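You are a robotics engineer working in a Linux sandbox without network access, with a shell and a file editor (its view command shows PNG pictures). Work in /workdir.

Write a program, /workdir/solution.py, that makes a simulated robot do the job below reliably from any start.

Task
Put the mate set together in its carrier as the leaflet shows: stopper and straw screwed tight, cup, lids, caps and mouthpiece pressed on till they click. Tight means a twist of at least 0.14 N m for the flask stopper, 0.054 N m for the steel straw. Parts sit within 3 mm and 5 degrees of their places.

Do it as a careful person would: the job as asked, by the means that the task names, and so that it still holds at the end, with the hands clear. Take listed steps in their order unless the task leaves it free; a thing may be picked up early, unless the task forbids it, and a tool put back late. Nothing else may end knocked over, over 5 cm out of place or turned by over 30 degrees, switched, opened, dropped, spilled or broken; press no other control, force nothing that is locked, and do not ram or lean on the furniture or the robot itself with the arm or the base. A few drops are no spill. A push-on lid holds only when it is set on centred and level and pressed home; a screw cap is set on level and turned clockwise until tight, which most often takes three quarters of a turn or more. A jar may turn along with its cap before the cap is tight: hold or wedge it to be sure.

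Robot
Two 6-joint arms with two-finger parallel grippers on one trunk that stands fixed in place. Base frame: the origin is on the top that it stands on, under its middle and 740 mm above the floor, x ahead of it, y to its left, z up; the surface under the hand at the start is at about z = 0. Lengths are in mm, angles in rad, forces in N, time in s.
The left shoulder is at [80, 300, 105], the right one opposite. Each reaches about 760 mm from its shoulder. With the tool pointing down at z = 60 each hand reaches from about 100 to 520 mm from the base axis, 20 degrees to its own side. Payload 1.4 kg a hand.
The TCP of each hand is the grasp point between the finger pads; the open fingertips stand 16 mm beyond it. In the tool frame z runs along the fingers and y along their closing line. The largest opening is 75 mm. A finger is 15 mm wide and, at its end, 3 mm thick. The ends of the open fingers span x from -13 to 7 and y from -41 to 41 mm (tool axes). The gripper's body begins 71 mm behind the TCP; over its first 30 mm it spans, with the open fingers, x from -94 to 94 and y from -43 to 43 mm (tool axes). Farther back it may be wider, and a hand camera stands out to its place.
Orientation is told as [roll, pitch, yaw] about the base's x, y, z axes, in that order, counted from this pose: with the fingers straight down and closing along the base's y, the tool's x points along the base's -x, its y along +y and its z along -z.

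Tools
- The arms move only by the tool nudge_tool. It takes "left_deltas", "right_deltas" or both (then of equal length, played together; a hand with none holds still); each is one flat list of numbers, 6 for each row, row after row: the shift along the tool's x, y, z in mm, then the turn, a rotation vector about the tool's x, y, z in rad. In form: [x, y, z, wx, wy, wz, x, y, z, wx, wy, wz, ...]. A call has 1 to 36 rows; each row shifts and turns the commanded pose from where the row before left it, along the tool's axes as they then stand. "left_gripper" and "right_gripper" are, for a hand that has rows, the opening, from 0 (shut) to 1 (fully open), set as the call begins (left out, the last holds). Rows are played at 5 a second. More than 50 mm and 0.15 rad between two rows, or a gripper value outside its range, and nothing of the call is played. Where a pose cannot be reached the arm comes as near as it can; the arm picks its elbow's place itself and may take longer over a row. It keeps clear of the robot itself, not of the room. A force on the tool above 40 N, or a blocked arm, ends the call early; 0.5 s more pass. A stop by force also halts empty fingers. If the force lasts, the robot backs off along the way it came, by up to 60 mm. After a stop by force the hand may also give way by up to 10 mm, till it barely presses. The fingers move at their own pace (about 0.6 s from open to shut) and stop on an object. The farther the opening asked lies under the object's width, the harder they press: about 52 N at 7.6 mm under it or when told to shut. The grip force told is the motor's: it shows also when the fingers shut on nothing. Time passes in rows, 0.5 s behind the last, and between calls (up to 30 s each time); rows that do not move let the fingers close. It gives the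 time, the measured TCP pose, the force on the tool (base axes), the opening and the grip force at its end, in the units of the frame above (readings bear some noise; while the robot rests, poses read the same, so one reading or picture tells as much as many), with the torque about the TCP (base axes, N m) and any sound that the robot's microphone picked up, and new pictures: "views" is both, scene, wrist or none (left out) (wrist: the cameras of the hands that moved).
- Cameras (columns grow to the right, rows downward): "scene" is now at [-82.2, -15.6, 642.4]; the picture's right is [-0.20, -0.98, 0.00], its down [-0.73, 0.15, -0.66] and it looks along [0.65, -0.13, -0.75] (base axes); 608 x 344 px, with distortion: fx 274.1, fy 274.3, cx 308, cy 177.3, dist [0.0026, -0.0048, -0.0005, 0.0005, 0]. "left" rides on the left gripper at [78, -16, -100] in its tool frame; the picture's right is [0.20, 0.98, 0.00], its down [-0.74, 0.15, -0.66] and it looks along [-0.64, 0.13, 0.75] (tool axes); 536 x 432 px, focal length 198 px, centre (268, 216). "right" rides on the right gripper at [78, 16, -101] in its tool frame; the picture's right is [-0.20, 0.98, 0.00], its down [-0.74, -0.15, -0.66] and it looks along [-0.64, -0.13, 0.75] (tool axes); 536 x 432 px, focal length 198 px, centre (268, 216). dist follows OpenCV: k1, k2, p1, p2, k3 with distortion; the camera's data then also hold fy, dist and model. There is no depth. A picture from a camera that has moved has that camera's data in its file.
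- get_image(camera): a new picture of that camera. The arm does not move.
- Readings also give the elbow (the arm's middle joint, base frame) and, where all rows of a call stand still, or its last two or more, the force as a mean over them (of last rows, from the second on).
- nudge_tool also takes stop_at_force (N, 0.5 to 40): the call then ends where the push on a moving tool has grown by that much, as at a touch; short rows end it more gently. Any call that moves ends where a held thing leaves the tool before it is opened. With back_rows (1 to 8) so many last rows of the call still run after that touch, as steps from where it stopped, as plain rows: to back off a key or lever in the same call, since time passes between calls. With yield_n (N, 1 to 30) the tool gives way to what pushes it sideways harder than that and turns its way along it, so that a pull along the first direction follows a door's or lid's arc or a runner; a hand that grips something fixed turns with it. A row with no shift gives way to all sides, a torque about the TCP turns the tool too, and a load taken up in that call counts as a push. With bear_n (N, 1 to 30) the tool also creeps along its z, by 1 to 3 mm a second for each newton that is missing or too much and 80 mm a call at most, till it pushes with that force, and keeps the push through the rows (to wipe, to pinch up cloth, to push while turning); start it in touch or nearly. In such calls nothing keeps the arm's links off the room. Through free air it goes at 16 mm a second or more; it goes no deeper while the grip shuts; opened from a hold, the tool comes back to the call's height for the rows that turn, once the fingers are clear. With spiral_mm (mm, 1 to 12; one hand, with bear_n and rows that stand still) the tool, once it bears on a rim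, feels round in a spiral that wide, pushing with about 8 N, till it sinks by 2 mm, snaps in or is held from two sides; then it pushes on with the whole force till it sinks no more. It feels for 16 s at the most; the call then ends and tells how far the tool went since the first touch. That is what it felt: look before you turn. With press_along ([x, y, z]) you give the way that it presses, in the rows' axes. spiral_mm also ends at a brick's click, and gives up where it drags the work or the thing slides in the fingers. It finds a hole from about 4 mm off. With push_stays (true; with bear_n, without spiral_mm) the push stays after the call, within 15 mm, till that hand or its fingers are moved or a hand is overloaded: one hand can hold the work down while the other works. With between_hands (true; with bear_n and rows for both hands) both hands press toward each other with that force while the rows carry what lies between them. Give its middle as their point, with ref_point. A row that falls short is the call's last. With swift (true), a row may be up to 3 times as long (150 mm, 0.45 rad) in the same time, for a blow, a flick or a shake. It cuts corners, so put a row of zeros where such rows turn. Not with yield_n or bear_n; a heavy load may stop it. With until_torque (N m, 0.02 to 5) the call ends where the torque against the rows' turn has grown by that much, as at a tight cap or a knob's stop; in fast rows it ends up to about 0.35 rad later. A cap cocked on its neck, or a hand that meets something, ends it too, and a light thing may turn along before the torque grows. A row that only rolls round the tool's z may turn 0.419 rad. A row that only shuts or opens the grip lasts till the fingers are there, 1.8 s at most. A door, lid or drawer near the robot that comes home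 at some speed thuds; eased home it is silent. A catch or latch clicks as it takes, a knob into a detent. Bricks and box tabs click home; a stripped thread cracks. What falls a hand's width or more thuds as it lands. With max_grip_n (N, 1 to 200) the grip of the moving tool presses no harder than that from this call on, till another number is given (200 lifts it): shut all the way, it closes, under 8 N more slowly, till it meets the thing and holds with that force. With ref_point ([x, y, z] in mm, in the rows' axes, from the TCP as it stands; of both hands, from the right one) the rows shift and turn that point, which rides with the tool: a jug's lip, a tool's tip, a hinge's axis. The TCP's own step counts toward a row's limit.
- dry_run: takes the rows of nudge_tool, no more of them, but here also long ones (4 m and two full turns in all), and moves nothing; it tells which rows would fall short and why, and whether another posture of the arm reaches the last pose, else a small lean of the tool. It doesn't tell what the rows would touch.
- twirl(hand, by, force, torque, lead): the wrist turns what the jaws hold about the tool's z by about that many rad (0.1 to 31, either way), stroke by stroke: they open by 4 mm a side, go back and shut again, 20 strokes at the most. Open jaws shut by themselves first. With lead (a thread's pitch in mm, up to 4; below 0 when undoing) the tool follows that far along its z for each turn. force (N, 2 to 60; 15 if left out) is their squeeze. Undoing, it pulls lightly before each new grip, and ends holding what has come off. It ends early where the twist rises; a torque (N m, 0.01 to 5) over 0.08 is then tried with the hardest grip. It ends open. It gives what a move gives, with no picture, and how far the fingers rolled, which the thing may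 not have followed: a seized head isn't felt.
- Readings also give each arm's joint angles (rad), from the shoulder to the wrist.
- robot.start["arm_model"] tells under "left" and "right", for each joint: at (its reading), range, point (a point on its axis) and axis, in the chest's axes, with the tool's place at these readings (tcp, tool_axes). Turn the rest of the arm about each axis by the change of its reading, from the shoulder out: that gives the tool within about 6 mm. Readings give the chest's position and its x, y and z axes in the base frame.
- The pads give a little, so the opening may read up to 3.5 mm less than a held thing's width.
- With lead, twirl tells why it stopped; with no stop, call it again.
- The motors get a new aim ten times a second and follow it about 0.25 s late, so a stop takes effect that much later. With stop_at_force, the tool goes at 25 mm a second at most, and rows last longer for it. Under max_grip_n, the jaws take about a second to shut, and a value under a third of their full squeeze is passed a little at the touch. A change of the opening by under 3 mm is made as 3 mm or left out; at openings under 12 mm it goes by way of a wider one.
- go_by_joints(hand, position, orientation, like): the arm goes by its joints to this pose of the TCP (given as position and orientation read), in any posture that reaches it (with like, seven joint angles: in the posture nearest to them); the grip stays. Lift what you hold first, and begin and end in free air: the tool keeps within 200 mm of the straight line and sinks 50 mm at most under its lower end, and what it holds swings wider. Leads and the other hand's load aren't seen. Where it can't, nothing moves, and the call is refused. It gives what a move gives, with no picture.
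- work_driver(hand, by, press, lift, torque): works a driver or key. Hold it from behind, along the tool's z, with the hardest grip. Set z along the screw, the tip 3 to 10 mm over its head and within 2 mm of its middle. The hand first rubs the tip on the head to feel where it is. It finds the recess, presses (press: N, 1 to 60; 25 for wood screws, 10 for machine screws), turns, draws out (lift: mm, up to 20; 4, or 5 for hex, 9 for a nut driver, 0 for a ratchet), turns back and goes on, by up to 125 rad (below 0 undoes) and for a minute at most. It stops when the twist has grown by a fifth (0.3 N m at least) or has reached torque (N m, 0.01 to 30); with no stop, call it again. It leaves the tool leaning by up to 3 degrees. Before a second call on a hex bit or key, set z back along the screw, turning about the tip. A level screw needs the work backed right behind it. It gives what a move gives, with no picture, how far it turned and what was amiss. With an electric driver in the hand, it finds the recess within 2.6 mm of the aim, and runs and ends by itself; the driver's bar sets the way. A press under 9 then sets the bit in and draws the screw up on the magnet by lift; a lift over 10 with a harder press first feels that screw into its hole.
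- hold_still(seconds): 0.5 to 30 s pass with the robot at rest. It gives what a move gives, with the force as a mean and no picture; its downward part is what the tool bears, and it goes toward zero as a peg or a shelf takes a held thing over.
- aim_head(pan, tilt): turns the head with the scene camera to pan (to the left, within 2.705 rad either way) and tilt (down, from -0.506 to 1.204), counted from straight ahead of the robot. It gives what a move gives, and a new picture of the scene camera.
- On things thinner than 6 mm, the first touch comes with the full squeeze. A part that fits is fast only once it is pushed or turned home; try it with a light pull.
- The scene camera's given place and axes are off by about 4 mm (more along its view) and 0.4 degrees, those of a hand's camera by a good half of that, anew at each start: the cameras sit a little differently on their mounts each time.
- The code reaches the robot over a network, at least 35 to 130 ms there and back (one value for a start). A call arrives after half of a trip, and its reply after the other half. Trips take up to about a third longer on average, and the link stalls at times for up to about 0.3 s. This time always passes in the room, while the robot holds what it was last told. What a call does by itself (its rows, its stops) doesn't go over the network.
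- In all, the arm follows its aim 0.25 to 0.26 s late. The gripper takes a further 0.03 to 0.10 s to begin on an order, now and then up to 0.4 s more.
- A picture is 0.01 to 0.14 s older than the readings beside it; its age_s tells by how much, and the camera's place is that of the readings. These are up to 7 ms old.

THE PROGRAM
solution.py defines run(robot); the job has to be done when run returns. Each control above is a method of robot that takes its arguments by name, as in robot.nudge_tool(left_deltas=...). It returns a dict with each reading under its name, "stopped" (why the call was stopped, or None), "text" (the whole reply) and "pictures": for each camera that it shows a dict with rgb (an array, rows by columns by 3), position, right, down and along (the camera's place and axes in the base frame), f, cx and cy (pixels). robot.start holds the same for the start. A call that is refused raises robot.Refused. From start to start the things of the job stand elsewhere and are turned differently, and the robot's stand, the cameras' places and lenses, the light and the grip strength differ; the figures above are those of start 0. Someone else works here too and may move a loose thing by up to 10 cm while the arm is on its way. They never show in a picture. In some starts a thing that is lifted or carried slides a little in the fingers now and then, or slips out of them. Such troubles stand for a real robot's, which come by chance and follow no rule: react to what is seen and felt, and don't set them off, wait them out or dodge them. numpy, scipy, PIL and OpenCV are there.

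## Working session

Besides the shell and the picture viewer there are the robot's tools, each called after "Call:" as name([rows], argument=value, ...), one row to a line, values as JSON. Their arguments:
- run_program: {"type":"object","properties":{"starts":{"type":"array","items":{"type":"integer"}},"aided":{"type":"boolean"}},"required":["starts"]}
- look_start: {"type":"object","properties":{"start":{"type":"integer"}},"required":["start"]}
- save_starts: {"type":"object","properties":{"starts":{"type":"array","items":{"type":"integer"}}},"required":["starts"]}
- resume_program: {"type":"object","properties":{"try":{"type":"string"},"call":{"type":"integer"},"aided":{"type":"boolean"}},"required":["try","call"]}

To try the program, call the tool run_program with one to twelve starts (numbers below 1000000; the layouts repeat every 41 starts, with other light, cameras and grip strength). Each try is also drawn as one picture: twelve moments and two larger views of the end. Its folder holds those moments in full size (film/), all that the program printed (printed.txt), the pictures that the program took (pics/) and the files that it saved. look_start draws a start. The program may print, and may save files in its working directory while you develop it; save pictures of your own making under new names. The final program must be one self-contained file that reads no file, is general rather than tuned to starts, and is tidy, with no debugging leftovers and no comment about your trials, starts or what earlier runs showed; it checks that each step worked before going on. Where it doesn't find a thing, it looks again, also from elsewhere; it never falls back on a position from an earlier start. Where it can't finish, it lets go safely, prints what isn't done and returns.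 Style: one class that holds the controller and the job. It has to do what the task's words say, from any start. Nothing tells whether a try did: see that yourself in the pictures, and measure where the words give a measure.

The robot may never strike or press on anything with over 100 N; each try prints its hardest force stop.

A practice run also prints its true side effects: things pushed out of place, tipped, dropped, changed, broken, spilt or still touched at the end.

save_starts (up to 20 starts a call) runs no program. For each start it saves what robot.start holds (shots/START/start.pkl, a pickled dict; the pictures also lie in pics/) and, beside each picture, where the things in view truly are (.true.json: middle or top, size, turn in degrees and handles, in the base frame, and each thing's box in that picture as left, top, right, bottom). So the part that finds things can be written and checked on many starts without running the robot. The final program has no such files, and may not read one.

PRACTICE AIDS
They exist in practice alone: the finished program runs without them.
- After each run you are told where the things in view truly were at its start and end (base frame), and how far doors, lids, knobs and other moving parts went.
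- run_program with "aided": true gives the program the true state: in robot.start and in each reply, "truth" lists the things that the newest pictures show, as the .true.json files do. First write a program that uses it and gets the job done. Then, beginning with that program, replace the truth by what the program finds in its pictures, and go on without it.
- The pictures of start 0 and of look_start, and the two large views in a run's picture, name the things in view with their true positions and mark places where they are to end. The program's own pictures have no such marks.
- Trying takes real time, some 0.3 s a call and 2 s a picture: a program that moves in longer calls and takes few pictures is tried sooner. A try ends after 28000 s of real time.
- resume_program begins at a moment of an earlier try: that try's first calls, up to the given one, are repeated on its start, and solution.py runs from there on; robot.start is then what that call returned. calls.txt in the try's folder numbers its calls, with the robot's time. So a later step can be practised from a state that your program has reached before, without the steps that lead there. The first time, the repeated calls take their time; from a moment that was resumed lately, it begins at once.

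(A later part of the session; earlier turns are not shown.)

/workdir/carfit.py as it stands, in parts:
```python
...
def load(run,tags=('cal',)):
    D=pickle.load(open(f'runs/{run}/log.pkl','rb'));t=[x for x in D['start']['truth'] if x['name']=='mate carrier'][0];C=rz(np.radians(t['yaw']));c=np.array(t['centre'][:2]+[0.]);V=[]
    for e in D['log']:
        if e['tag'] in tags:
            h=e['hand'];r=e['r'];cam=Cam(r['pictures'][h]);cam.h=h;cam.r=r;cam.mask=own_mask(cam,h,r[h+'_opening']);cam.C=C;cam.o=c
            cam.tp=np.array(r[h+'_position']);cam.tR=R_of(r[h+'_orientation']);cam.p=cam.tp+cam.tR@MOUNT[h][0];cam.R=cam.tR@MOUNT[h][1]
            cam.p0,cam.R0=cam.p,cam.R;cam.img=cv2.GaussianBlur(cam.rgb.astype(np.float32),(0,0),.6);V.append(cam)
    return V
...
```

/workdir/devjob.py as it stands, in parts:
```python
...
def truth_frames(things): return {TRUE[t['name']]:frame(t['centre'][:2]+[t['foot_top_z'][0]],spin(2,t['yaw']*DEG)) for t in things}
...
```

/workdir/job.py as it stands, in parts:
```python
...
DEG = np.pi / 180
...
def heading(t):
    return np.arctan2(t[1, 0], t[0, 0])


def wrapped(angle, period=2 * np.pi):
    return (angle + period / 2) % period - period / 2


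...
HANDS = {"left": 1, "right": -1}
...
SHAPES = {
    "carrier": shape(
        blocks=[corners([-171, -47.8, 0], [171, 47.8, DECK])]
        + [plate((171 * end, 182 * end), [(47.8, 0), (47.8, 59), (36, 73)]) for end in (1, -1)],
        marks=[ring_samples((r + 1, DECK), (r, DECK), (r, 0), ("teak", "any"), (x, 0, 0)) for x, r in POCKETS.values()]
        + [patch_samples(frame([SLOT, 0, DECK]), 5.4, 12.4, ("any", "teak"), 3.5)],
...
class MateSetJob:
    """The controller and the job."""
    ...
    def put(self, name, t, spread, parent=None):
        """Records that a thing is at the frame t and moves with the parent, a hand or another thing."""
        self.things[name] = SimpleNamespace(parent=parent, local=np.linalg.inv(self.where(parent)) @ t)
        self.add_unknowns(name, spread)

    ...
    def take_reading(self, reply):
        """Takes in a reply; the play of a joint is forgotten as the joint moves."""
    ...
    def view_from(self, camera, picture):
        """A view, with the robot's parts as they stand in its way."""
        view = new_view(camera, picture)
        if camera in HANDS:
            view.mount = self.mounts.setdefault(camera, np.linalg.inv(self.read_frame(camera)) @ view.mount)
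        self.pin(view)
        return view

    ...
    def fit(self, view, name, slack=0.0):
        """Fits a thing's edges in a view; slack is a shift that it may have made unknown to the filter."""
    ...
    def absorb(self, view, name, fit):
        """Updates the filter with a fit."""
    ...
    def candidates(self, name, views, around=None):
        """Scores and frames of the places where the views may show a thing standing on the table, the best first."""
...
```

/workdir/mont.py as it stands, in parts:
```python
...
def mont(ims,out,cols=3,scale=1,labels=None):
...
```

```bash
cd /workdir; cat src/40_motion.py src/50_seeing.py
```

```text
    # -------------------------------------------------------------------------------------------------------- moving

    def play(self, hand, rows, opening=None, **options):
        """Plays rows in as many calls as they need."""
        if opening is not None:
            options[hand + "_gripper"] = float(np.clip(opening / WIDEST, 0, 1))
        for first in range(0, len(rows), 36):
            options[hand + "_deltas"] = [float(v) for v in np.ravel(rows[first:first + 36])]
            reply = self.take_reading(self.robot.nudge_tool(**options))
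            if reply["stopped"] or any("out of reach" in key for key in reply):
                self.aim[hand] = self.read_frame(hand)
                return False
        return True

    def command(self, hand, aims, stride=35.0, rest=1, **options):
        """Shifts the commanded frame through the aims; tells whether it got to the last one unstopped."""
        rows = []
        for aim in aims:
            step = np.linalg.inv(self.aim[hand]) @ aim
            turn = rotation_vector(step[:3, :3])
            count = int(max(np.linalg.norm(step[:3, 3]) / stride, np.linalg.norm(turn) / 0.14)) + 1
            rows += [np.r_[Rotation.from_rotvec(-turn * k / count).apply(step[:3, 3]), turn] / count for k in range(count)]
            self.aim[hand] = aim
        return self.play(hand, rows + [np.zeros(6)] * rest, **options)

    def move(self, hand, t, **options):
        """Moves the tool straight to a true frame."""
        return self.command(hand, [self.command_for(hand, t)], **options)

    def settle(self, hand, t, within=0.5, tries=4):
        """Moves the tool straight to a true frame and works off what friction leaves of the way."""
        self.move(hand, t, stride=20)
        for _ in range(tries):
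            miss = self.command_for(hand, t) @ np.linalg.inv(self.read_frame(hand))
            shift = np.linalg.norm(self.where(hand)[:3, 3] - t[:3, 3])
            if shift < within and np.linalg.norm(rotation_vector(miss[:3, :3])) < within * DEG or shift > 12:
                break
            self.command(hand, [miss @ self.aim[hand]])

    def set_fingers(self, hand, opening, **options):
        self.play(hand, np.zeros((2, 6)), opening=opening, **options)

    # ------------------------------------------------------------------------------------------------------ planning

    def balls(self, hand, q, opening, load=None):
        """Centres, radii and girths of the balls that cover an arm at the true joint angles q, its load last."""
        tool = hand_balls(hand, opening)
        girth = np.zeros(0)
        if load is not None:
            tool, girth = np.r_[tool, np.c_[load[:, :3], np.full(len(load), 4.0)]], load[:, 3]
        groups = ARM_BALLS + (tool,)
        centres = np.concatenate([group[:, :3] @ np.swapaxes(t[..., :3, :3], -1, -2) + t[..., None, :3, 3]
                                  for group, t in zip(groups, link_frames(hand, q))], -2)
        radii = np.concatenate([group[:, 3] for group in groups])
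        return centres + self.unknowns((hand, "base")), radii, np.pad(girth, (len(radii) - len(girth), 0))

    def load_of(self, name, grip):
        """Level discs (x, y, z, radius), in the tool frame, that cover a thing at the frame grip in that frame."""
        shape = SHAPES[name]
        heights = np.linspace(3, shape.height - 3, int(shape.height / 12) + 2)
        return np.c_[to_world(grip, heights[:, None] * UP), np.full(len(heights), shape.radius - 3)]

    def present_load(self, hand):
        name = self.held(hand)
        return name and self.load_of(name, np.linalg.inv(self.where(hand)) @ self.where(name))

    def arm_prisms(self, hand, t=None, opening=None):
        """An arm as obstacles, where it is or with its tool at the frame t."""
        q = self.true_joints(hand, self.where(hand) if t is None else t)
        centres, radii, girths = self.balls(hand, q, self.opening[hand] if opening is None else opening, self.present_load(hand))
        return [prism(x, y, z + 0.85 * r, 0.9 * r + g, foot=z - 0.85 * r) for (x, y, z), r, g in zip(centres, radii, girths)]

    def thing_prisms(self, name, t=None):
        t = self.where(name) if t is None else t
        prisms = []
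        for x, y, _, _, length, width, radius, _, top in SHAPES[name].prisms:
            x, y, top = to_world(t, [x, y, top])
            prisms.append(prism(x, y, top, radius, length, width, heading(t)))
        return prisms

    def obstacles(self, hand=None, without=()):
        """The things that no hand holds and, for a given hand, the other arm."""
        prisms = [p for name, thing in self.things.items() if name not in without and thing.parent not in HANDS
                  for p in self.thing_prisms(name)]
        return prisms + (self.arm_prisms(OTHER[hand]) if hand else [])

    def room(self, hand, t, opening, prisms, load=None, enough=40.0):
        """The least gap between an arm with its tool at the frames t and all else; negative where out of reach.

        The gaps of fingers and load count in full, the others 6 mm less; a joint near its end counts like a gap.
        """
        q = self.true_joints(hand, t.reshape(-1, 4, 4))
        read = q - self.joint_errors(hand, q)
        slack = np.minimum(np.minimum(q, read) - JOINT_LOW, JOINT_HIGH - np.maximum(q, read)).min(-1)
        room = np.minimum((slack - 0.02) * 250, enough)
        alive = np.flatnonzero(room > 0)
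        if len(alive):
            centres, radii, girths = self.balls(hand, q[alive], opening, load)
            first = sum(map(len, ARM_BALLS))
            bulky = girths == 0
            bulky[first:first + 2 * len(FINGER_BALLS)] = False
            radii = radii + 6 * bulky
            gaps = np.where(bulky, centres[..., 2] - radii, enough)
            gaps = np.minimum(gaps, prism_gaps(centres, radii, girths, prisms, enough))
            upper = len(ARM_BALLS[0])
            gaps[:, upper:] = np.minimum(gaps[:, upper:], prism_gaps(
                centres[:, upper:], radii[upper:], girths[upper:], FIXTURES, enough))
            own = np.linalg.norm(centres[:, first::2, None] - centres[:, None, :upper], axis=-1)
            own = (own - (radii + girths)[first::2, None] - radii[:upper]).min((1, 2))
            room[alive] = np.minimum.reduce([room[alive], gaps.min(1), own + 6])
        return room.reshape(t.shape[:-2])

    def route(self, hand, goal, opening):
        """Corner poses of a way to the goal that keeps clear of everything; a load keeps its tilt and stays low."""
        start, goal = pose_of(self.where(hand)), np.array(goal, float)
        for pose in (start, goal):
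            outward = np.arctan2(pose[1] - arm_base(hand)[1], pose[0] - 60)
            pose[3] = outward + wrapped(pose[3] - outward)
        prisms, load = self.obstacles(hand), self.present_load(hand)
        scale = np.array([1, 1, 1, 130, 150])
        ends = self.room(hand, tool_frame([start, goal]), opening, prisms, load)

        def merit(way, pitch):
            marks = np.r_[0, np.cumsum(np.linalg.norm(np.diff(way, axis=0) * scale, axis=1) + 1e-6)]
            along = np.union1d(np.arange(0, marks[-1], pitch), marks)
            poses = np.stack([np.interp(along, marks, column) for column in way.T], -1)
            wanted = np.minimum(np.minimum(ends[0] - 2 + 0.15 * along, ends[1] - 2 + 0.15 * (marks[-1] - along)), 30)
            short = (wanted - self.room(hand, tool_frame(poses), opening, prisms, load))
            if np.any(short > np.maximum(0.7 * wanted, 1)):
                return -1000 - short.max()
            return -max(short.max(), 0) - 0.02 * marks[-1] - (0 if load is None else 0.05 * poses[:, 2].max())

        def lifted(pose, height, tilt):
            return np.r_[pose[:2], max(pose[2], height), pose[3], pose[4] if load is not None else max(pose[4], tilt)]

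        ways = [np.array([start, lifted(start, height, tilt), lifted(goal, height, tilt), goal])
                for height, tilt in ((0, 0), (90, 0), (130, 0.1), (170, 0.3), (210, 0.45), (250, 0.6), (290, 0.75))]
        ways.append(np.linspace(start, goal, 4))
        ranked = sorted(((merit(way, 25), k) for k, way in enumerate(ways)), reverse=True)
        for trial in range(900):
            if trial % 30 == 0 and ranked[0][0] > -1000 and (trial >= 60 or ranked[0][0] > -30):
                score, k = ranked.pop(0)
                if merit(ways[k], 7) > score - 6:
                    return ways[k]
            way = ways[ranked[min(int(self.rng.exponential(2 + trial / 60)), len(ranked) - 1)][1]].copy()
            if len(way) == 4:
                way = np.insert(way, 2, way[1:3].mean(0), axis=0)
            sway = np.array([70, 70, 45, 0.4, 0.2 * (load is None)]) * self.rng.choice([0.3, 1, 1.6])
            way[1:4] += self.rng.normal(size=(3, 5)) * sway * (self.rng.random((3, 1)) < 0.6)
            way[1:4, 2] = np.maximum(way[1:4, 2], min(start[2], goal[2]))
            ways.append(way)
            ranked = sorted(ranked + [(merit(way, 25), len(ways) - 1)], reverse=True)
        raise Setback(f"no clear way for the {hand} hand")

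    def travel(self, hand, goal, opening=None):
        """Takes a hand to a pose by a clear way, and sets the fingers as it starts."""
        way = self.route(hand, goal, self.opening[hand] if opening is None else opening)
        stride = 22 if self.held(hand) else 36
        poses = []
        for a, b in zip(way[:-1], way[1:]):
            length = np.linalg.norm((b - a) * [1, 1, 1, 260, 260])
            if length > 1:
                share = np.linspace(0, 1, int(length / stride) + 3)[1:, None]
                poses += list(a + (b - a) * (0.5 * share + 0.5 * share ** 2 * (3 - 2 * share)))
        aims = self.command_for(hand, tool_frame(poses or way[-1:]))
        if not self.command(hand, aims, stride=48, opening=opening):
            raise Setback(f"the {hand} hand was stopped on its way")

    def rise(self, hand, height):
        """Lifts a hand straight up, tilting it no more than its wrist needs."""
        pose = pose_of(self.where(hand))
        poses = []
        for z in np.arange(pose[2] + 12, height + 12, 12):
            options = np.tile(pose, (40, 1))
            options[:, 2], options[:, 4] = z, pose[4] + np.arange(40) * 0.03
            reachable = self.room(hand, tool_frame(options), WIDEST, []) > 3
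            if reachable.any():
                pose = options[np.argmax(reachable)]
                poses.append(pose)
        if poses:
            self.command(hand, self.command_for(hand, tool_frame(poses)))

    def park(self, hand):
        """Takes a hand to its own side, where it hides little and is out of the other's way."""
        side = HANDS[hand]
        self.travel(hand, [130, 540 * side, 290, 1.25 * side, 0.7])

    def viewpoints(self, hand, target, prisms, near=140.0, far=260.0, low=0.15, high=1.0):
        """Poses from which a hand's camera sees the target clear of its own fingers, with its places there."""
        count = 6000
        bearing, dip = self.rng.uniform(-np.pi, np.pi, count), self.rng.uniform(low, high, count)
        sight = np.c_[np.cos(dip) * np.cos(bearing), np.cos(dip) * np.sin(bearing), -np.sin(dip)]
        lens = target - sight * self.rng.uniform(near, far, (count, 1))
        poses = np.c_[np.zeros((count, 3)), bearing + self.rng.uniform(-0.7, 0.7, count), self.rng.uniform(0, 1.4, count)]
        camera = tool_frame(poses) @ MOUNTS[hand]
        poses[:, :3] = lens - camera[:, :3, 3]
        seen = np.einsum("nij,ni->nj", camera[:, :3, :3], sight)
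        column, row = seen[:, 0] / seen[:, 2], seen[:, 1] / seen[:, 2]
        good = (seen[:, 2] > 0) & (np.abs(column) < 0.7) & (row > -0.7) & (row < -0.4) & (poses[:, 2] > 50)
        poses, lens = poses[good], lens[good]
        good = self.room(hand, tool_frame(poses), WIDEST, prisms, enough=20) >= 15
        return poses[good], lens[good]

    # -------------------------------------------------------------------------------------------------------- seeing

    def view_from(self, camera, picture):
        """A view, with the robot's parts as they stand in its way."""
        view = new_view(camera, picture)
        if camera in HANDS:
            view.mount = self.mounts.setdefault(camera, np.linalg.inv(self.read_frame(camera)) @ view.mount)
        self.pin(view)
        return view

    def pin(self, view):
        """Notes in a view where its camera and the robot's parts are now thought to be."""
        view.lens = self.lens(view)
        view.blocks, view.balls = self.robot_solids(view.camera)

    def lens(self, view, state=None):
        """The true frame of the camera that took a view."""
        carrier = self.where(view.camera if view.camera in HANDS else None, state)
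        return carrier @ view.mount @ displaced(self.unknowns((view.camera, "camera"), state))

    def robot_solids(self, camera):
        """The planes of the grippers' blocks and the balls of the robot's other parts that may hide things from a camera."""
        blocks, balls = [], [BODY_BALLS]
        for hand in HANDS:
            t = self.where(hand)
            blocks += [planes_of(to_world(t, block)) - [0, 0, 0, 1.2] for block in hand_blocks(hand, self.opening[hand])]
            centres, radii, _ = self.balls(hand, self.true_joints(hand, t), self.opening[hand])
            count = len(hand_balls(hand, 0)) + sum(map(len, ARM_BALLS))
            balls.append(np.c_[centres, radii][np.r_[:sum(map(len, ARM_BALLS)), count - (hand != camera):count]])
        return blocks, np.concatenate(balls)

    def hidden(self, solids, eye, points, without=()):
        """Whether the robot's solids or the things hide these points from the place eye."""
        hidden = behind_balls(solids[1][:, :3], solids[1][:, 3], eye, points)
        for planes in solids[0]:
            hidden |= behind_planes(planes, eye, points)
        for name in self.things:
            form, t = SHAPES[name], self.where(name)
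            bound = to_world(t, [[0, 0, form.height / 2]]), np.hypot(form.radius, form.height / 2)
            near = np.flatnonzero(behind_balls(*bound, eye, points) & ~hidden)
            if name not in without and len(near):
                hidden[near] = behind_shape(form, to_local(t, eye), to_local(t, points[near]))
        return hidden

    def visible_samples(self, view, name, seen_at, t):
        """The edge samples that show of a thing at the frame t, which is seen_at in the camera's frame."""
        form, eye = SHAPES[name], np.linalg.inv(seen_at)[:3, 3]
        samples = contours(form, eye)
        points = samples[:, :3] + 0.3 * unit(samples[:, 6:9] + samples[:, 12:15])
        shown = in_picture(view, to_world(seen_at, points)) & ~behind_shape(form, eye, points)
        if name not in HANDS:
            shown[shown] = ~self.hidden((view.blocks, view.balls), to_world(t, eye), to_world(t, points[shown]), [name])
        return samples[shown]

    def visible_trace(self, view, name, seen_at):
        samples = self.visible_samples(view, name, seen_at, self.where(name))
        return traced(view, samples, seen_at) if len(samples) >= 8 else None

    def misfit(self, view, name, seen_at, state):
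        """The shift and turn from seen_at to where the state puts a thing in the camera's frame, and its derivative."""
        states = state + np.r_[np.zeros((1, len(state))), 1e-5 * np.eye(len(state))]
        t = np.linalg.inv(self.lens(view, states) @ seen_at) @ self.where(name, states)
        steps = np.c_[t[:, :3, 3], rotation_vector(t[:, :3, :3])]
        return steps[0], (steps[1:] - steps[0]).T / 1e-5

    def fit(self, view, name, slack=0.0):
        """Fits a thing's edges in a view; slack is a shift that it may have made unknown to the filter."""
        seen_at = np.linalg.inv(self.lens(view)) @ self.where(name)
        trace = self.visible_trace(view, name, seen_at)
        if trace is None:
            return None
        _, rates = self.misfit(view, name, seen_at, self.mean)
        spread = rates @ self.cov @ rates.T + np.diag(np.square([0.3 + slack] * 3 + [0.002 + slack / 100] * 3))
        start, step = seen_at, rough_step(view, trace, spread, self.rng)
        for reach in (3, 2, 2):
            seen_at = start @ displaced(step)
            trace = self.visible_trace(view, name, seen_at)
            if trace is None:
                return None
            offsets, trust = nearest_edges(view, trace, reach)
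            outward = (trace.stuffs[:, 0] == 0) * 1.0 - (trace.stuffs[:, 1] == 0)
            rates = np.c_[np.einsum("ni,nij->nj", trace.normal, trace.rates), outward]
            change, prior = np.zeros(7), np.pad(np.linalg.inv(spread), (0, 1)) + np.diag([0] * 6 + [1 / 0.25 ** 2])
            for width in (1.5, 1.0, 0.7, 0.6):
                weights = trust / (1 + ((offsets - rates @ change) / width) ** 2) ** 2 / 0.4 ** 2 / np.sqrt(1 + len(trust) / 15)
                information, pull = rates.T * weights @ rates, rates.T * weights @ offsets
                change = np.linalg.solve(information + prior, pull - prior @ np.r_[step, 0])
            step = step + change[:6]
        shared = information[:6, 6] / (information[6, 6] + prior[6, 6])
        agreeing = np.minimum(trust * 2, 1) * ramp(np.abs(offsets - rates @ change), 1.2, 0.6)
        surprise = np.sqrt(step @ prior[:6, :6] @ step)
        return SimpleNamespace(seen_at=seen_at, information=information[:6, :6] - np.outer(shared, information[6, :6]),
                               pull=pull[:6] - shared * pull[6], support=agreeing.mean(), count=len(trust),
                               good=agreeing.mean() > 0.5 + 2 / len(trust) and surprise < 5,
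                               surprise=surprise, trace=trace, agreeing=agreeing)

    def absorb(self, view, name, fit):
        """Updates the filter with a fit."""
        floor = np.diag(np.square([0.08 + 0.0006 * np.linalg.norm(fit.seen_at[:3, 3])] * 3 + [0.1 * DEG] * 3))
        soften = np.linalg.inv(np.eye(6) + fit.information @ floor)
        information, pull, state = soften @ fit.information, soften @ fit.pull, self.mean
        for _ in range(2):
            step, rates = self.misfit(view, name, fit.seen_at, state)
            gain = self.cov @ rates.T @ np.linalg.inv(np.eye(6) + information @ rates @ self.cov @ rates.T)
            state = self.mean + gain @ (pull - information @ (step + rates @ (self.mean - state)))
        cov = self.cov - gain @ information @ rates @ self.cov
        self.mean, self.cov = state, (cov + cov.T) / 2

    def observe(self, view, names=None):
        """Fits the things in a view, the plainest first, and takes in the fits that are borne out."""
        def plainness(name):
            return SHAPES[name].radius * SHAPES[name].height / np.sum((self.where(name) - view.lens)[:3, 3] ** 2)

        fits = {}
        for name in names or sorted(self.things, key=plainness, reverse=True):
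            fit = fits[name] = self.fit(view, name)
            if fit and fit.good:
                self.absorb(view, name, fit)
                self.pin(view)
        return {name: fit for name, fit in fits.items() if fit}

    def likely_places(self, name, views, around, count):
        """Places on the table where the views show a thing's colour at the height where it has it."""
        form, pitch = SHAPES[name], 4.0
        stuff, out, _, height = form.probe
        grid = np.stack(np.meshgrid(np.arange(20, 780, pitch), np.arange(-800, 800, pitch)), -1)
        votes = np.zeros(grid.shape[:2], np.float32)
        for view in views:
            eye = view.lens[:3, 3]
            points = np.dstack([grid + (0 if form.blocks else out) * unit(eye[:2] - grid), np.full(votes.shape, height)])
            ahead = to_local(view.lens, points)
            odds = sampled(view.odds[STUFFS.index(stuff)], pixels(view, ahead)) * in_picture(view, ahead)
            shown = odds > 0.1
            shown[shown] = ~self.hidden((view.blocks, view.balls), eye, points[shown], [name])
            votes += odds * shown
        size = min(form.radius, 50) / pitch
        votes = cv2.GaussianBlur(votes, (0, 0), 0.5 * size) - 0.6 * cv2.GaussianBlur(votes, (0, 0), 1.5 * size)
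        gaps = prism_gaps(np.dstack([grid, np.full(votes.shape, 5)]), 0, 0, self.obstacles(without=[name]) + FIXTURES, 50)
        votes[gaps < 0.6 * min(form.radius, 30)] = 0
        if around is not None:
            votes[np.linalg.norm(grid - around[:2], axis=-1) > around[2]] = 0
        peaks = (votes >= cv2.dilate(votes, np.ones((2 * int(size) + 3,) * 2))) & (votes > 0.03)
        return grid[peaks][np.argsort(-votes[peaks])[:count]]

    def best_shift(self, name, views, t, pitch, blur):
        """The score and the frame of the best level shift of a thing from the frame t, judged in all views."""
        shifts = np.c_[np.mgrid[-4:5, -4:5].reshape(2, -1).T * pitch, np.zeros(81)]
        total, weight = np.zeros(81), 0.7
        for view in views:
            seen_at = np.linalg.inv(view.lens) @ t
            samples = self.visible_samples(view, name, seen_at, t)
            if len(samples) >= 8:
                share = min(len(samples) / (0.4 * len(SHAPES[name].edges)), 1)
                samples = samples[::len(samples) // 70 + 1]
                trace = traced(view, samples, seen_at)
                places = pixels(view, to_local(view.lens, to_world(t, samples[:, :3]) + shifts[:, None]))
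                total += share * edge_scores(*blurred(view, trace, blur), trace, places, 0.5 + blur).mean(1)
                weight += share
        return total.max() / weight, frame(shifts[np.argmax(total)]) @ t

    def candidates(self, name, views, around=None):
        """Scores and frames of the places where the views may show a thing standing on the table, the best first."""
        form, found = SHAPES[name], []
        pivot = np.r_[form.probe[1:3] if form.blocks else (0, 0), 0]
        turn = 0.3 if form.radius < 50 else 14 / form.radius
        yaws = np.arange(*YAWS.get(name, (0, turn)), turn)
        for place in self.likely_places(name, views, around, 2 if form.radius > 50 else 6):
            pitch = np.clip(form.radius / 6, 2.5, 9)
            _, t = self.best_shift(name, views, standing(*place), pitch, 1.5) if form.radius < 50 else (0, standing(*place))
            rough = [self.best_shift(name, views[:3] if form.radius > 50 else views, t @ standing(0, 0, yaw) @ frame(-pivot), pitch,
                                     pitch / 3) for yaw in yaws]
            for _, t in sorted(rough, key=lambda pair: -pair[0])[:1 + 2 * (len(yaws) > 20)]:
                found += [max((self.best_shift(name, views, t @ standing(0, 0, turn * part), pitch / 3, 0.9)
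                               for part in ((-0.5, -0.25, 0, 0.25, 0.5) if form.blocks else (0,))), key=lambda pair: pair[0])]
        return sorted(found, key=lambda pair: -pair[0])
```

```bash
cd /workdir; cat build.py devjob.py replay.py mont.py solution.py; cat t1.py | head -60
```

```text
import glob
s=''.join(open(f).read() for f in sorted(glob.glob('/workdir/src/*.py')))
open('/workdir/job.py','w').write(s)
import pickle,time,json
from job import *
TRUE={'mate carrier':'carrier','red flask':'flask','yerba tin':'yerba tin','sugar tin':'sugar tin','wooden mate cup':'mate cup','straw filter':'filter','flask stopper':'stopper','steel flask cup':'steel cup','green pouring lid':'green lid','green spout cap':'green cap','yellow pouring lid':'yellow lid','yellow spout cap':'yellow cap','steel straw':'straw','blue mouthpiece':'mouthpiece','straw holder':'holder','leaflet':'leaflet'}
np.set_printoptions(precision=2,suppress=True,linewidth=200)
def truth_frames(things): return {TRUE[t['name']]:frame(t['centre'][:2]+[t['foot_top_z'][0]],spin(2,t['yaw']*DEG)) for t in things}
class Tap:
    """records every call"""
    def __init__(s,robot): s._r=robot;s.start=robot.start;s.Refused=robot.Refused;s.calls=[]
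    def __getattr__(s,name):
        def f(**k):
            r=getattr(s._r,name)(**k);s.calls.append((name,k,r));return r
        return f
import pickle,sys
from devjob import *
from mont import mont
def draw(view,fits,scale=2):
    im=cv2.resize(view.image.clip(0,255).astype(np.uint8),None,fx=scale,fy=scale,interpolation=cv2.INTER_CUBIC)
    for f in fits:
        for p,a in zip(f.trace.at,f.agreeing): cv2.circle(im,tuple(np.round(((p+.5)*scale-.5)*16).astype(int)),20,(0,255,255) if a>.5 else (255,0,255),-1,cv2.LINE_AA,4)
    return im[::-1,::-1] if view.camera!='scene' else im
def job_for(D,start,sd=.3):
    class Rb: start=D['start'];Refused=Exception
    J=MateSetJob(Rb)
    T=truth_frames(json.load(open(f'/workdir/shots/{start}/pics/000_scene.true.json'))['things'])
    for n,t in T.items(): J.put(n,t,[sd,sd,.05,0,0,.3*DEG*(len(SHAPES[n].blocks)>0)] if n not in('straw','mouthpiece') else [1,1,.5,.02,.02,0])
    return J,T
def see(J,v,names=None,verbose=True):
    fits={}
    for n in names or sorted(J.things,key=lambda n:-SHAPES[n].radius*SHAPES[n].height/np.linalg.norm(J.where(n)[:3,3]-J.lens(v)[:3,3])**2):
        if n=='leaflet' and not names: continue
        f=J.fit(v,n)
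        if f is None: continue
        fits[n]=f
        if f.support>.5 and f.surprise<5: J.absorb(v,n,f)
    if verbose: print(' '.join('%s:%d/%.2f/%.1f'%(n[:8],f.count,f.support,f.surprise) for n,f in fits.items()))
    return fits
if __name__=='__main__':
    D=pickle.load(open('runs/006_start0/log.pkl','rb'));J,T=job_for(D,0);ims=[];t0=time.time()
    for k,e in enumerate([e for e in D['log'] if e['tag']=='cal'][::6]):
        h=e['hand'];J.take_reading(e['r']);v=J.view_from(h,e['r']['pictures'][h])
        F=see(J,v);ims.append(draw(v,F.values()))
    print(time.time()-t0)
    mont([ims[i] for i in (0,2,4,7)],'v/a.png',2)
    for h in HANDS: print(h,[J.unknowns((h,k))/(1 if k in('base','camera') else DEG) for k in('offset','sag','base','camera')])
import sys,numpy as np,cv2
def mont(ims,out,cols=3,scale=1,labels=None):
    ims=[cv2.resize(i,None,fx=scale,fy=scale,interpolation=cv2.INTER_CUBIC if scale>1 else cv2.INTER_AREA) if scale!=1 else i.copy() for i in ims]
    h=max(i.shape[0] for i in ims);w=max(i.shape[1] for i in ims);rows=-(-len(ims)//cols)
    W=np.zeros((rows*h,cols*w,3),np.uint8)
    for k,i in enumerate(ims):
        i=np.ascontiguousarray(i)
        if labels: cv2.putText(i,str(labels[k]),(4,16),0,0.55,(0,255,255),2)
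        W[k//cols*h:k//cols*h+i.shape[0],k%cols*w:k%cols*w+i.shape[1]]=i
    cv2.imwrite(out,W[...,::-1])
import sys
sys.path.insert(0,'/workdir')
from devjob import *
def run(robot):
    J=MateSetJob(robot);log=[dict(tag='start',r=robot.start,cams=['left','right','scene'])];t0=time.time()
    def head(p):
        r=J.take_reading(robot.aim_head(pan=p,tilt=.9));log.append(dict(tag='head',r=r,cams=['scene']))
    def wrist(h):
        r=J.take_reading(robot.nudge_tool(**{h+'_deltas':[0]*6},views='wrist'));log.append(dict(tag='wrist',r=r,cams=[h]))
    for h,s in HANDS.items():
        J.rise(h,240);J.travel(h,[300,230*s,260,0,.55])
    for p in(-.75,.75): head(p)
    for h in HANDS: J.park(h)
    for p in(.45,0,-.45): head(p)
    for h,s in HANDS.items():
        for pose in([290,480*s,250,.55*s,.5],[330,330*s,250,-.5*s,.5],[330,90*s,250,-1.3*s,.55],[380,220*s,250,.35*s,.62]):
            try: J.travel(h,pose)
            except Setback as e: print(e,pose);continue
            wrist(h)
        J.park(h)
    print(time.time()-t0)
    pickle.dump(dict(start=robot.start,log=log),open('log.pkl','wb'))
from replay import *
for s in range(43):
    D=dict(start=pickle.load(open(f'shots/{s}/start.pkl','rb')));J,T=job_for(D,s);o=[]
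    for h in HANDS:
        p=pose_of(J.where(h));pr=J.obstacles(h);r0=J.room(h,tool_frame([p]),75,pr,enough=99)[0]
        pose=p.copy();poses=[]
        for z in np.arange(pose[2] + 12, 250, 12):
            options = np.tile(pose, (40, 1));options[:, 2], options[:, 4] = z, pose[4] + np.arange(40) * 0.03
            ok = J.room(h, tool_frame(options), WIDEST, []) > 3
            if ok.any(): pose = options[np.argmax(ok)];poses.append(pose)
        c,r,g=J.balls(h,J.true_joints(h,tool_frame(poses)),75);c0,_,_=J.balls(h,J.true_joints(h,tool_frame(p)),75)
        o.append('%s %4.0f %4.0f tilt %.2f'%(p[:3].round(),prism_gaps(c0,r,g,pr,99).min(),prism_gaps(c,r,g,pr,99).min(),pose[4]))
        f=J.fit(J.view_from(h,D['start']['pictures'][h]),h);o.append('%.2f %.1f'%(f.support,f.surprise))
    print(s,*o)
```

View /workdir/start0/pics/000_scene.png

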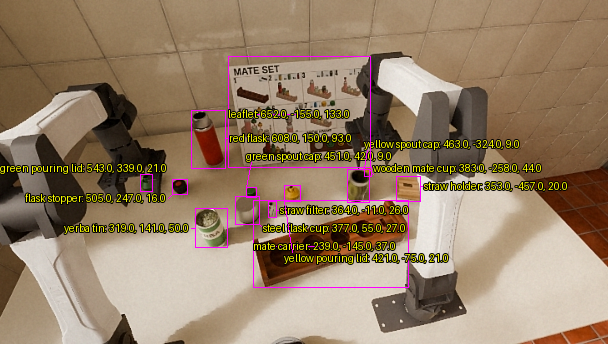

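```bash
cd /workdir; python - <<'E'
import json
d=json.load(open('shots/0/pics/000_scene.true.json'))
for t in d['things']: print({k:v for k,v in t.items() if k not in('box',)})
print([k for k in d])
E
ls v | head -50; cat tab.py
```

```text
{'name': 'mate carrier', 'centre': [239.0, -145.0, 37.0], 'size': [364.0, 96.0, 74.0], 'yaw': -82.0, 'tilt': 0, 'foot_top_z': [0.0, 74.0]}
{'name': 'red flask', 'centre': [608.0, 150.0, 93.0], 'size': [58.0, 58.0, 185.0], 'yaw': -174.0, 'tilt': 0, 'foot_top_z': [0.0, 185.0]}
{'name': 'yerba tin', 'centre': [319.0, 141.0, 50.0], 'size': [54.0, 54.0, 100.0], 'yaw': -108.0, 'tilt': 0, 'foot_top_z': [0.0, 100.0]}
{'name': 'sugar tin', 'centre': [524.0, -549.0, 39.0], 'size': [44.0, 44.0, 78.0], 'yaw': 8.0, 'tilt': 0, 'foot_top_z': [0.0, 78.0]}
{'name': 'wooden mate cup', 'centre': [383.0, -258.0, 44.0], 'size': [58.0, 58.0, 88.0], 'yaw': -99.0, 'tilt': 0, 'foot_top_z': [0.0, 88.0]}
{'name': 'straw filter', 'centre': [364.0, -11.0, 26.0], 'size': [14.0, 23.0, 52.0], 'yaw': 33.0, 'tilt': 0, 'foot_top_z': [0.0, 52.0]}
{'name': 'flask stopper', 'centre': [505.0, 247.0, 16.0], 'size': [38.0, 38.0, 31.0], 'yaw': -27.0, 'tilt': 0, 'foot_top_z': [0.0, 31.0]}
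{'name': 'steel flask cup', 'centre': [377.0, 55.0, 27.0], 'size': [58.0, 58.0, 53.0], 'yaw': 104.0, 'tilt': 0, 'foot_top_z': [0.0, 53.0]}
{'name': 'green pouring lid', 'centre': [543.0, 339.0, 21.0], 'size': [54.0, 54.0, 41.0], 'yaw': -67.0, 'tilt': 0, 'foot_top_z': [0.0, 41.0]}
{'name': 'green spout cap', 'centre': [451.0, 42.0, 9.0], 'size': [27.0, 26.0, 17.0], 'yaw': -159.0, 'tilt': 0, 'foot_top_z': [0.0, 17.0]}
{'name': 'yellow pouring lid', 'centre': [421.0, -75.0, 21.0], 'size': [44.0, 44.0, 41.0], 'yaw': 120.0, 'tilt': 0, 'foot_top_z': [0.0, 41.0]}
{'name': 'yellow spout cap', 'centre': [463.0, -324.0, 9.0], 'size': [22.0, 21.0, 17.0], 'yaw': -69.0, 'tilt': 0, 'foot_top_z': [0.0, 17.0]}
{'name': 'steel straw', 'centre': [353.0, -457.0, 72.0], 'size': [15.0, 15.0, 128.0], 'yaw': -112.0, 'tilt': 0, 'foot_top_z': [8.0, 136.0]}
{'name': 'blue mouthpiece', 'centre': [334.0, -503.0, 42.0], 'size': [14.0, 14.0, 24.0], 'yaw': -112.0, 'tilt': 0, 'foot_top_z': [30.0, 54.0]}
{'name': 'straw holder', 'centre': [353.0, -457.0, 20.0], 'size': [60.0, 150.0, 39.0], 'yaw': -22.0, 'tilt': 0, 'foot_top_z': [0.0, 39.0]}
{'name': 'leaflet', 'centre': [652.0, -155.0, 133.0], 'size': [420.0, 193.0, 265.0], 'yaw': -92.0, 'tilt': 0, 'foot_top_z': [0.0, 265.0]}
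['time_s', 'things']
a.png
a1.png
a2.png
a3.png
b.png
b1.png
b2.png
b3.png
import json,pickle,numpy as np
T={}
for s in range(43):
    d={}
    for c in ['scene','left','right']:
        for t in json.load(open(f'shots/{s}/pics/000_{c}.true.json'))['things']: d[t['name']]=t
    T[s]=d
names=list(T[0])
print(names)
for s in T:
    print(s,' '.join('%4d,%4d'%tuple(T[s][n]['centre'][:2]) if n in T[s] else '   ----  ' for n in names), T[s]['mate carrier']['yaw'],T[s]['straw holder']['yaw'])
for n in names:
    c=np.array([T[s][n]['centre'] for s in T if n in T[s]]);print(n,c.min(0),c.max(0),{tuple(T[s][n]['size']) for s in T if n in T[s]})
for s in range(0,43):
    d=pickle.load(open(f'shots/{s}/start.pkl','rb'));p=d['pictures']
    print(s,d['left_position'],d['left_orientation'],d['right_position'],d['right_orientation'],p['scene']['position'],p['scene']['f'],p['left']['f'],p['right']['f'],d['head pan, tilt'])
```

```bash
cd /workdir; python build.py; cat > t2.py <<'E'
from replay import *
ORDER=['carrier','leaflet','holder','flask','yerba tin','sugar tin','mate cup','green lid','yellow lid','stopper','green cap','yellow cap','steel cup','filter']
def load(s):
    D=pickle.load(open(f'runs/009_start{s}/log.pkl','rb'))
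    class Rb: start=D['start'];Refused=Exception
    J=MateSetJob(Rb)
    T=truth_frames(json.load(open(f'/workdir/shots/{s}/pics/000_scene.true.json'))['things'])
    return D,J,T
if __name__=='__main__':
  for s in map(int,sys.argv[1:]):
    D,J,T=load(s);views=[];t0=time.time()
    for e in D['log']:
        J.take_reading(e['r'])
        if e['tag']=='start':
            for h in HANDS:
                v=J.view_from(h,e['r']['pictures'][h]);J.absorb(v,h,J.fit(v,h))
        if e['tag']!='wrist': views.append(J.view_from('scene',e['r']['pictures']['scene']))
    views=views[3:]+views[:3]
    o=[]
    for n in ORDER:
        t1=time.time();c=J.candidates(n,views)
        errs=[(sc,np.linalg.norm(t[:2,3]-T[n][:2,3]),wrapped(heading(t)-heading(T[n]),np.pi if n=='filter' else 2*np.pi)/DEG) for sc,t in c]
        print(s,'%-10s'%n,'%.1fs'%(time.time()-t1),' '.join('%.2f/%.0f'%e[:2]+('/%.0f'%e[2] if SHAPES[n].blocks else '') for e in errs[:4]),'' if errs and errs[0][1]<15 else '<<<<')
        if c: J.put(n,c[0][1],[4,4,.05,0,0,.05*(len(SHAPES[n].blocks)>0)])
    print(time.time()-t0)
E
OMP_NUM_THREADS=1 python t2.py 1 4
```

```text
1 carrier    1.9s 0.23/352/-87 0.23/355/-86 0.20/347/-93 0.14/429/37 <<<<
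1 leaflet    0.5s 0.16/568/24 0.06/754/-31 <<<<
1 holder     0.8s 0.71/2/-2 0.70/2/178 0.62/4/3 0.10/1141/88 
1 flask      0.6s 0.76/4 0.26/381 0.24/103 0.18/382 
1 yerba tin  0.4s 0.75/4 0.29/252 0.14/440 0.14/385 
1 sugar tin  0.6s 0.66/4 0.26/339 0.19/44 0.16/170 
1 mate cup   0.7s 0.74/4 0.26/227 0.26/742 0.17/60 
1 green lid  0.4s 0.86/4 0.85/256 0.07/457 0.05/527 
1 yellow lid 0.5s 0.73/331 0.66/4 0.25/249 0.14/302 <<<<
1 stopper    0.5s 0.82/3 0.13/299 0.12/117 0.08/252 Traceback (most recent call last):
  File "/workdir/t2.py", line 22, in <module>
    errs=[(sc,np.linalg.norm(t[:2,3]-T[n][:2,3]),wrapped(heading(t)-heading(T[n]),np.pi if n=='filter' else 2*np.pi)/DEG) for sc,t in c]
                                     ~^^^
KeyError: 'green cap'
```

```bash
cd /workdir; python - <<'E'
import re
s=open('t2.py').read()
s=s.replace("T=truth_frames(json.load(open(f'/workdir/shots/{s}/pics/000_scene.true.json'))['things'])","T={}\n    for e in D['log']: T.update(truth_frames(e['r'].get('truth',[])))")
open('t2.py','w').write(s)
E
cat > t3.py <<'E'
from t2 import *
s=int(sys.argv[1]);D,J,T=load(s);print(len(T))
ims=[e['r']['pictures']['scene']['rgb'] for e in D['log'] if e['tag']!='wrist']
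mont(ims,'v/a.png',2)
E
python t3.py 1; (OMP_NUM_THREADS=1 python t2.py 1 4 7 11 13 > o1.txt &  OMP_NUM_THREADS=1 python t2.py 14 19 22 29 37 > o2.txt; wait); grep -h '<<<' o1.txt o2.txt; grep -h -v ' ' o1.txt
```

```text
16
1 carrier    1.7s 0.23/352/-87 0.23/355/-86 0.20/347/-93 0.14/429/37 <<<<
1 leaflet    0.5s 0.16/568/24 0.06/754/-31 <<<<
1 yellow lid 0.5s 0.73/331 0.66/4 0.25/249 0.14/302 <<<<
1 green cap  0.5s 1.01/410 1.00/401 0.98/410 0.87/191 <<<<
1 steel cup  0.8s 0.47/324 0.29/629 0.27/239 0.25/354 <<<<
1 filter     1.9s 0.23/231/-86 0.22/305/60 0.18/171/42 0.17/473/68 <<<<
4 carrier    2.0s 0.34/143/1 0.29/140/3 0.28/165/-179 0.13/386/-137 <<<<
4 leaflet    0.6s 0.15/334/-25 0.15/470/-29 <<<<
4 yellow cap 0.4s 0.83/232 0.82/5 0.52/93 0.27/303 <<<<
4 steel cup  0.9s 0.46/181 0.30/484 0.29/676 0.27/414 <<<<
4 filter     1.9s 0.44/303/75 0.29/377/58 0.22/355/41 0.16/269/15 <<<<
7 carrier    1.9s 0.25/116/179 0.23/115/-179 0.23/117/-179 0.23/116/177 <<<<
7 green cap  0.3s 0.77/375 0.75/360 0.72/6 0.00/244 <<<<
7 yellow cap 0.5s 0.69/421 0.69/12 0.34/91 0.14/484 <<<<
7 filter     1.8s 0.25/554/74 0.21/571/10 0.16/642/57 0.15/700/-33 <<<<
11 carrier    1.7s 0.41/119/180 0.41/119/-178 0.38/119/177 0.18/316/-172 <<<<
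11 yellow lid 0.5s 0.37/104 0.10/191 0.04/1399 0.04/1274 <<<<
11 yellow cap 0.5s 0.31/209 0.05/964 0.05/1089 0.04/1155 <<<<
11 steel cup  0.8s 0.37/199 0.35/692 0.35/226 0.27/367 <<<<
11 filter     1.7s 0.23/241/55 0.14/569/-61 0.14/330/33 0.13/345/-61 <<<<
13 carrier    1.9s 0.32/109/179 0.32/109/-180 0.30/106/-1 0.11/312/139 <<<<
13 green lid  0.3s 0.82/232 0.73/3 0.21/181 <<<<
13 steel cup  0.9s 0.41/293 0.32/240 0.32/219 0.24/172 <<<<
13 filter     1.9s 0.35/427/-1 0.22/267/-35 0.22/402/8 0.20/336/81 <<<<
14 carrier    1.7s 0.24/387/98 0.23/390/99 0.22/385/94 0.12/408/47 <<<<
14 leaflet    0.5s 0.22/152/-1 0.21/406/9 <<<<
14 sugar tin  0.6s 0.33/345 0.30/757 0.20/724 0.14/522 <<<<
14 stopper    0.4s 0.26/250 0.25/375 0.21/205 0.20/307 <<<<
14 green cap  0.2s 0.67/340 0.00/196 0.00/314 0.00/324 <<<<
14 steel cup  0.9s 0.39/243 0.38/155 0.24/84 0.23/591 <<<<
14 filter     1.6s 0.23/708/-73 0.22/402/-30 0.22/761/43 0.17/627/-56 <<<<
19 carrier    2.0s 0.43/94/-178 0.40/94/178 0.39/94/-177 0.10/585/-81 <<<<
19 leaflet    0.5s 0.25/412/-11 0.04/833/-13 <<<<
19 sugar tin  0.6s 0.21/415 0.16/733 0.15/325 0.12/164 <<<<
19 green lid  0.5s 0.78/202 0.77/3 0.22/428 0.17/576 <<<<
19 steel cup  0.9s 0.45/187 0.35/325 0.31/416 0.27/286 <<<<
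19 filter     1.8s 0.39/152/-8 0.23/352/-16 0.23/502/-42 0.22/182/82 <<<<
22 carrier    2.0s 0.32/100/180 0.27/91/-0 0.25/91/-3 0.16/357/165 <<<<
22 leaflet    0.6s 0.15/451/-23 0.12/850/3 <<<<
22 sugar tin  0.6s 0.34/377 0.17/297 0.13/369 0.11/623 <<<<
22 green lid  0.4s 0.45/167 0.23/379 0.14/484 0.06/280 <<<<
22 steel cup  0.9s 0.26/120 0.23/352 0.22/565 0.21/149 <<<<
22 filter     1.9s 0.33/198/43 0.28/389/4 0.28/474/-56 0.12/165/-90 <<<<
29 carrier    1.7s 0.50/66/-3 0.50/66/-4 0.49/66/1 0.12/502/132 <<<<
29 leaflet    0.5s 0.14/451/-26 0.04/781/-9 <<<<
29 green cap  0.5s 0.95/325 0.93/3 0.91/255 0.90/277 <<<<
29 yellow cap 0.5s 0.87/481 0.80/320 0.25/657 0.15/265 <<<<
29 steel cup  1.0s 0.49/405 0.27/497 0.26/823 0.24/221 <<<<
29 filter     1.8s 0.37/180/21 0.25/246/56 0.14/145/-65 0.14/412/8 <<<<
37 carrier    1.7s 0.45/94/180 0.45/94/-179 0.40/96/176 0.21/785/95 <<<<
37 leaflet    0.5s 0.12/550/-31 0.06/788/-28 <<<<
37 green lid  0.3s 0.19/320 0.18/653 0.08/456 <<<<
37 yellow lid 0.5s 0.73/188 0.63/4 0.19/252 0.17/154 <<<<
37 green cap  0.4s 0.96/443 0.89/4 0.72/9 0.42/171 <<<<
37 steel cup  0.9s 0.33/434 0.29/616 0.26/371 0.25/128 <<<<
37 filter     1.8s 0.40/456/-69 0.36/245/16 0.27/315/81 0.21/200/85 <<<<
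10.582623481750488
11.478719234466553
10.602209568023682
9.53709602355957
10.821019172668457
```

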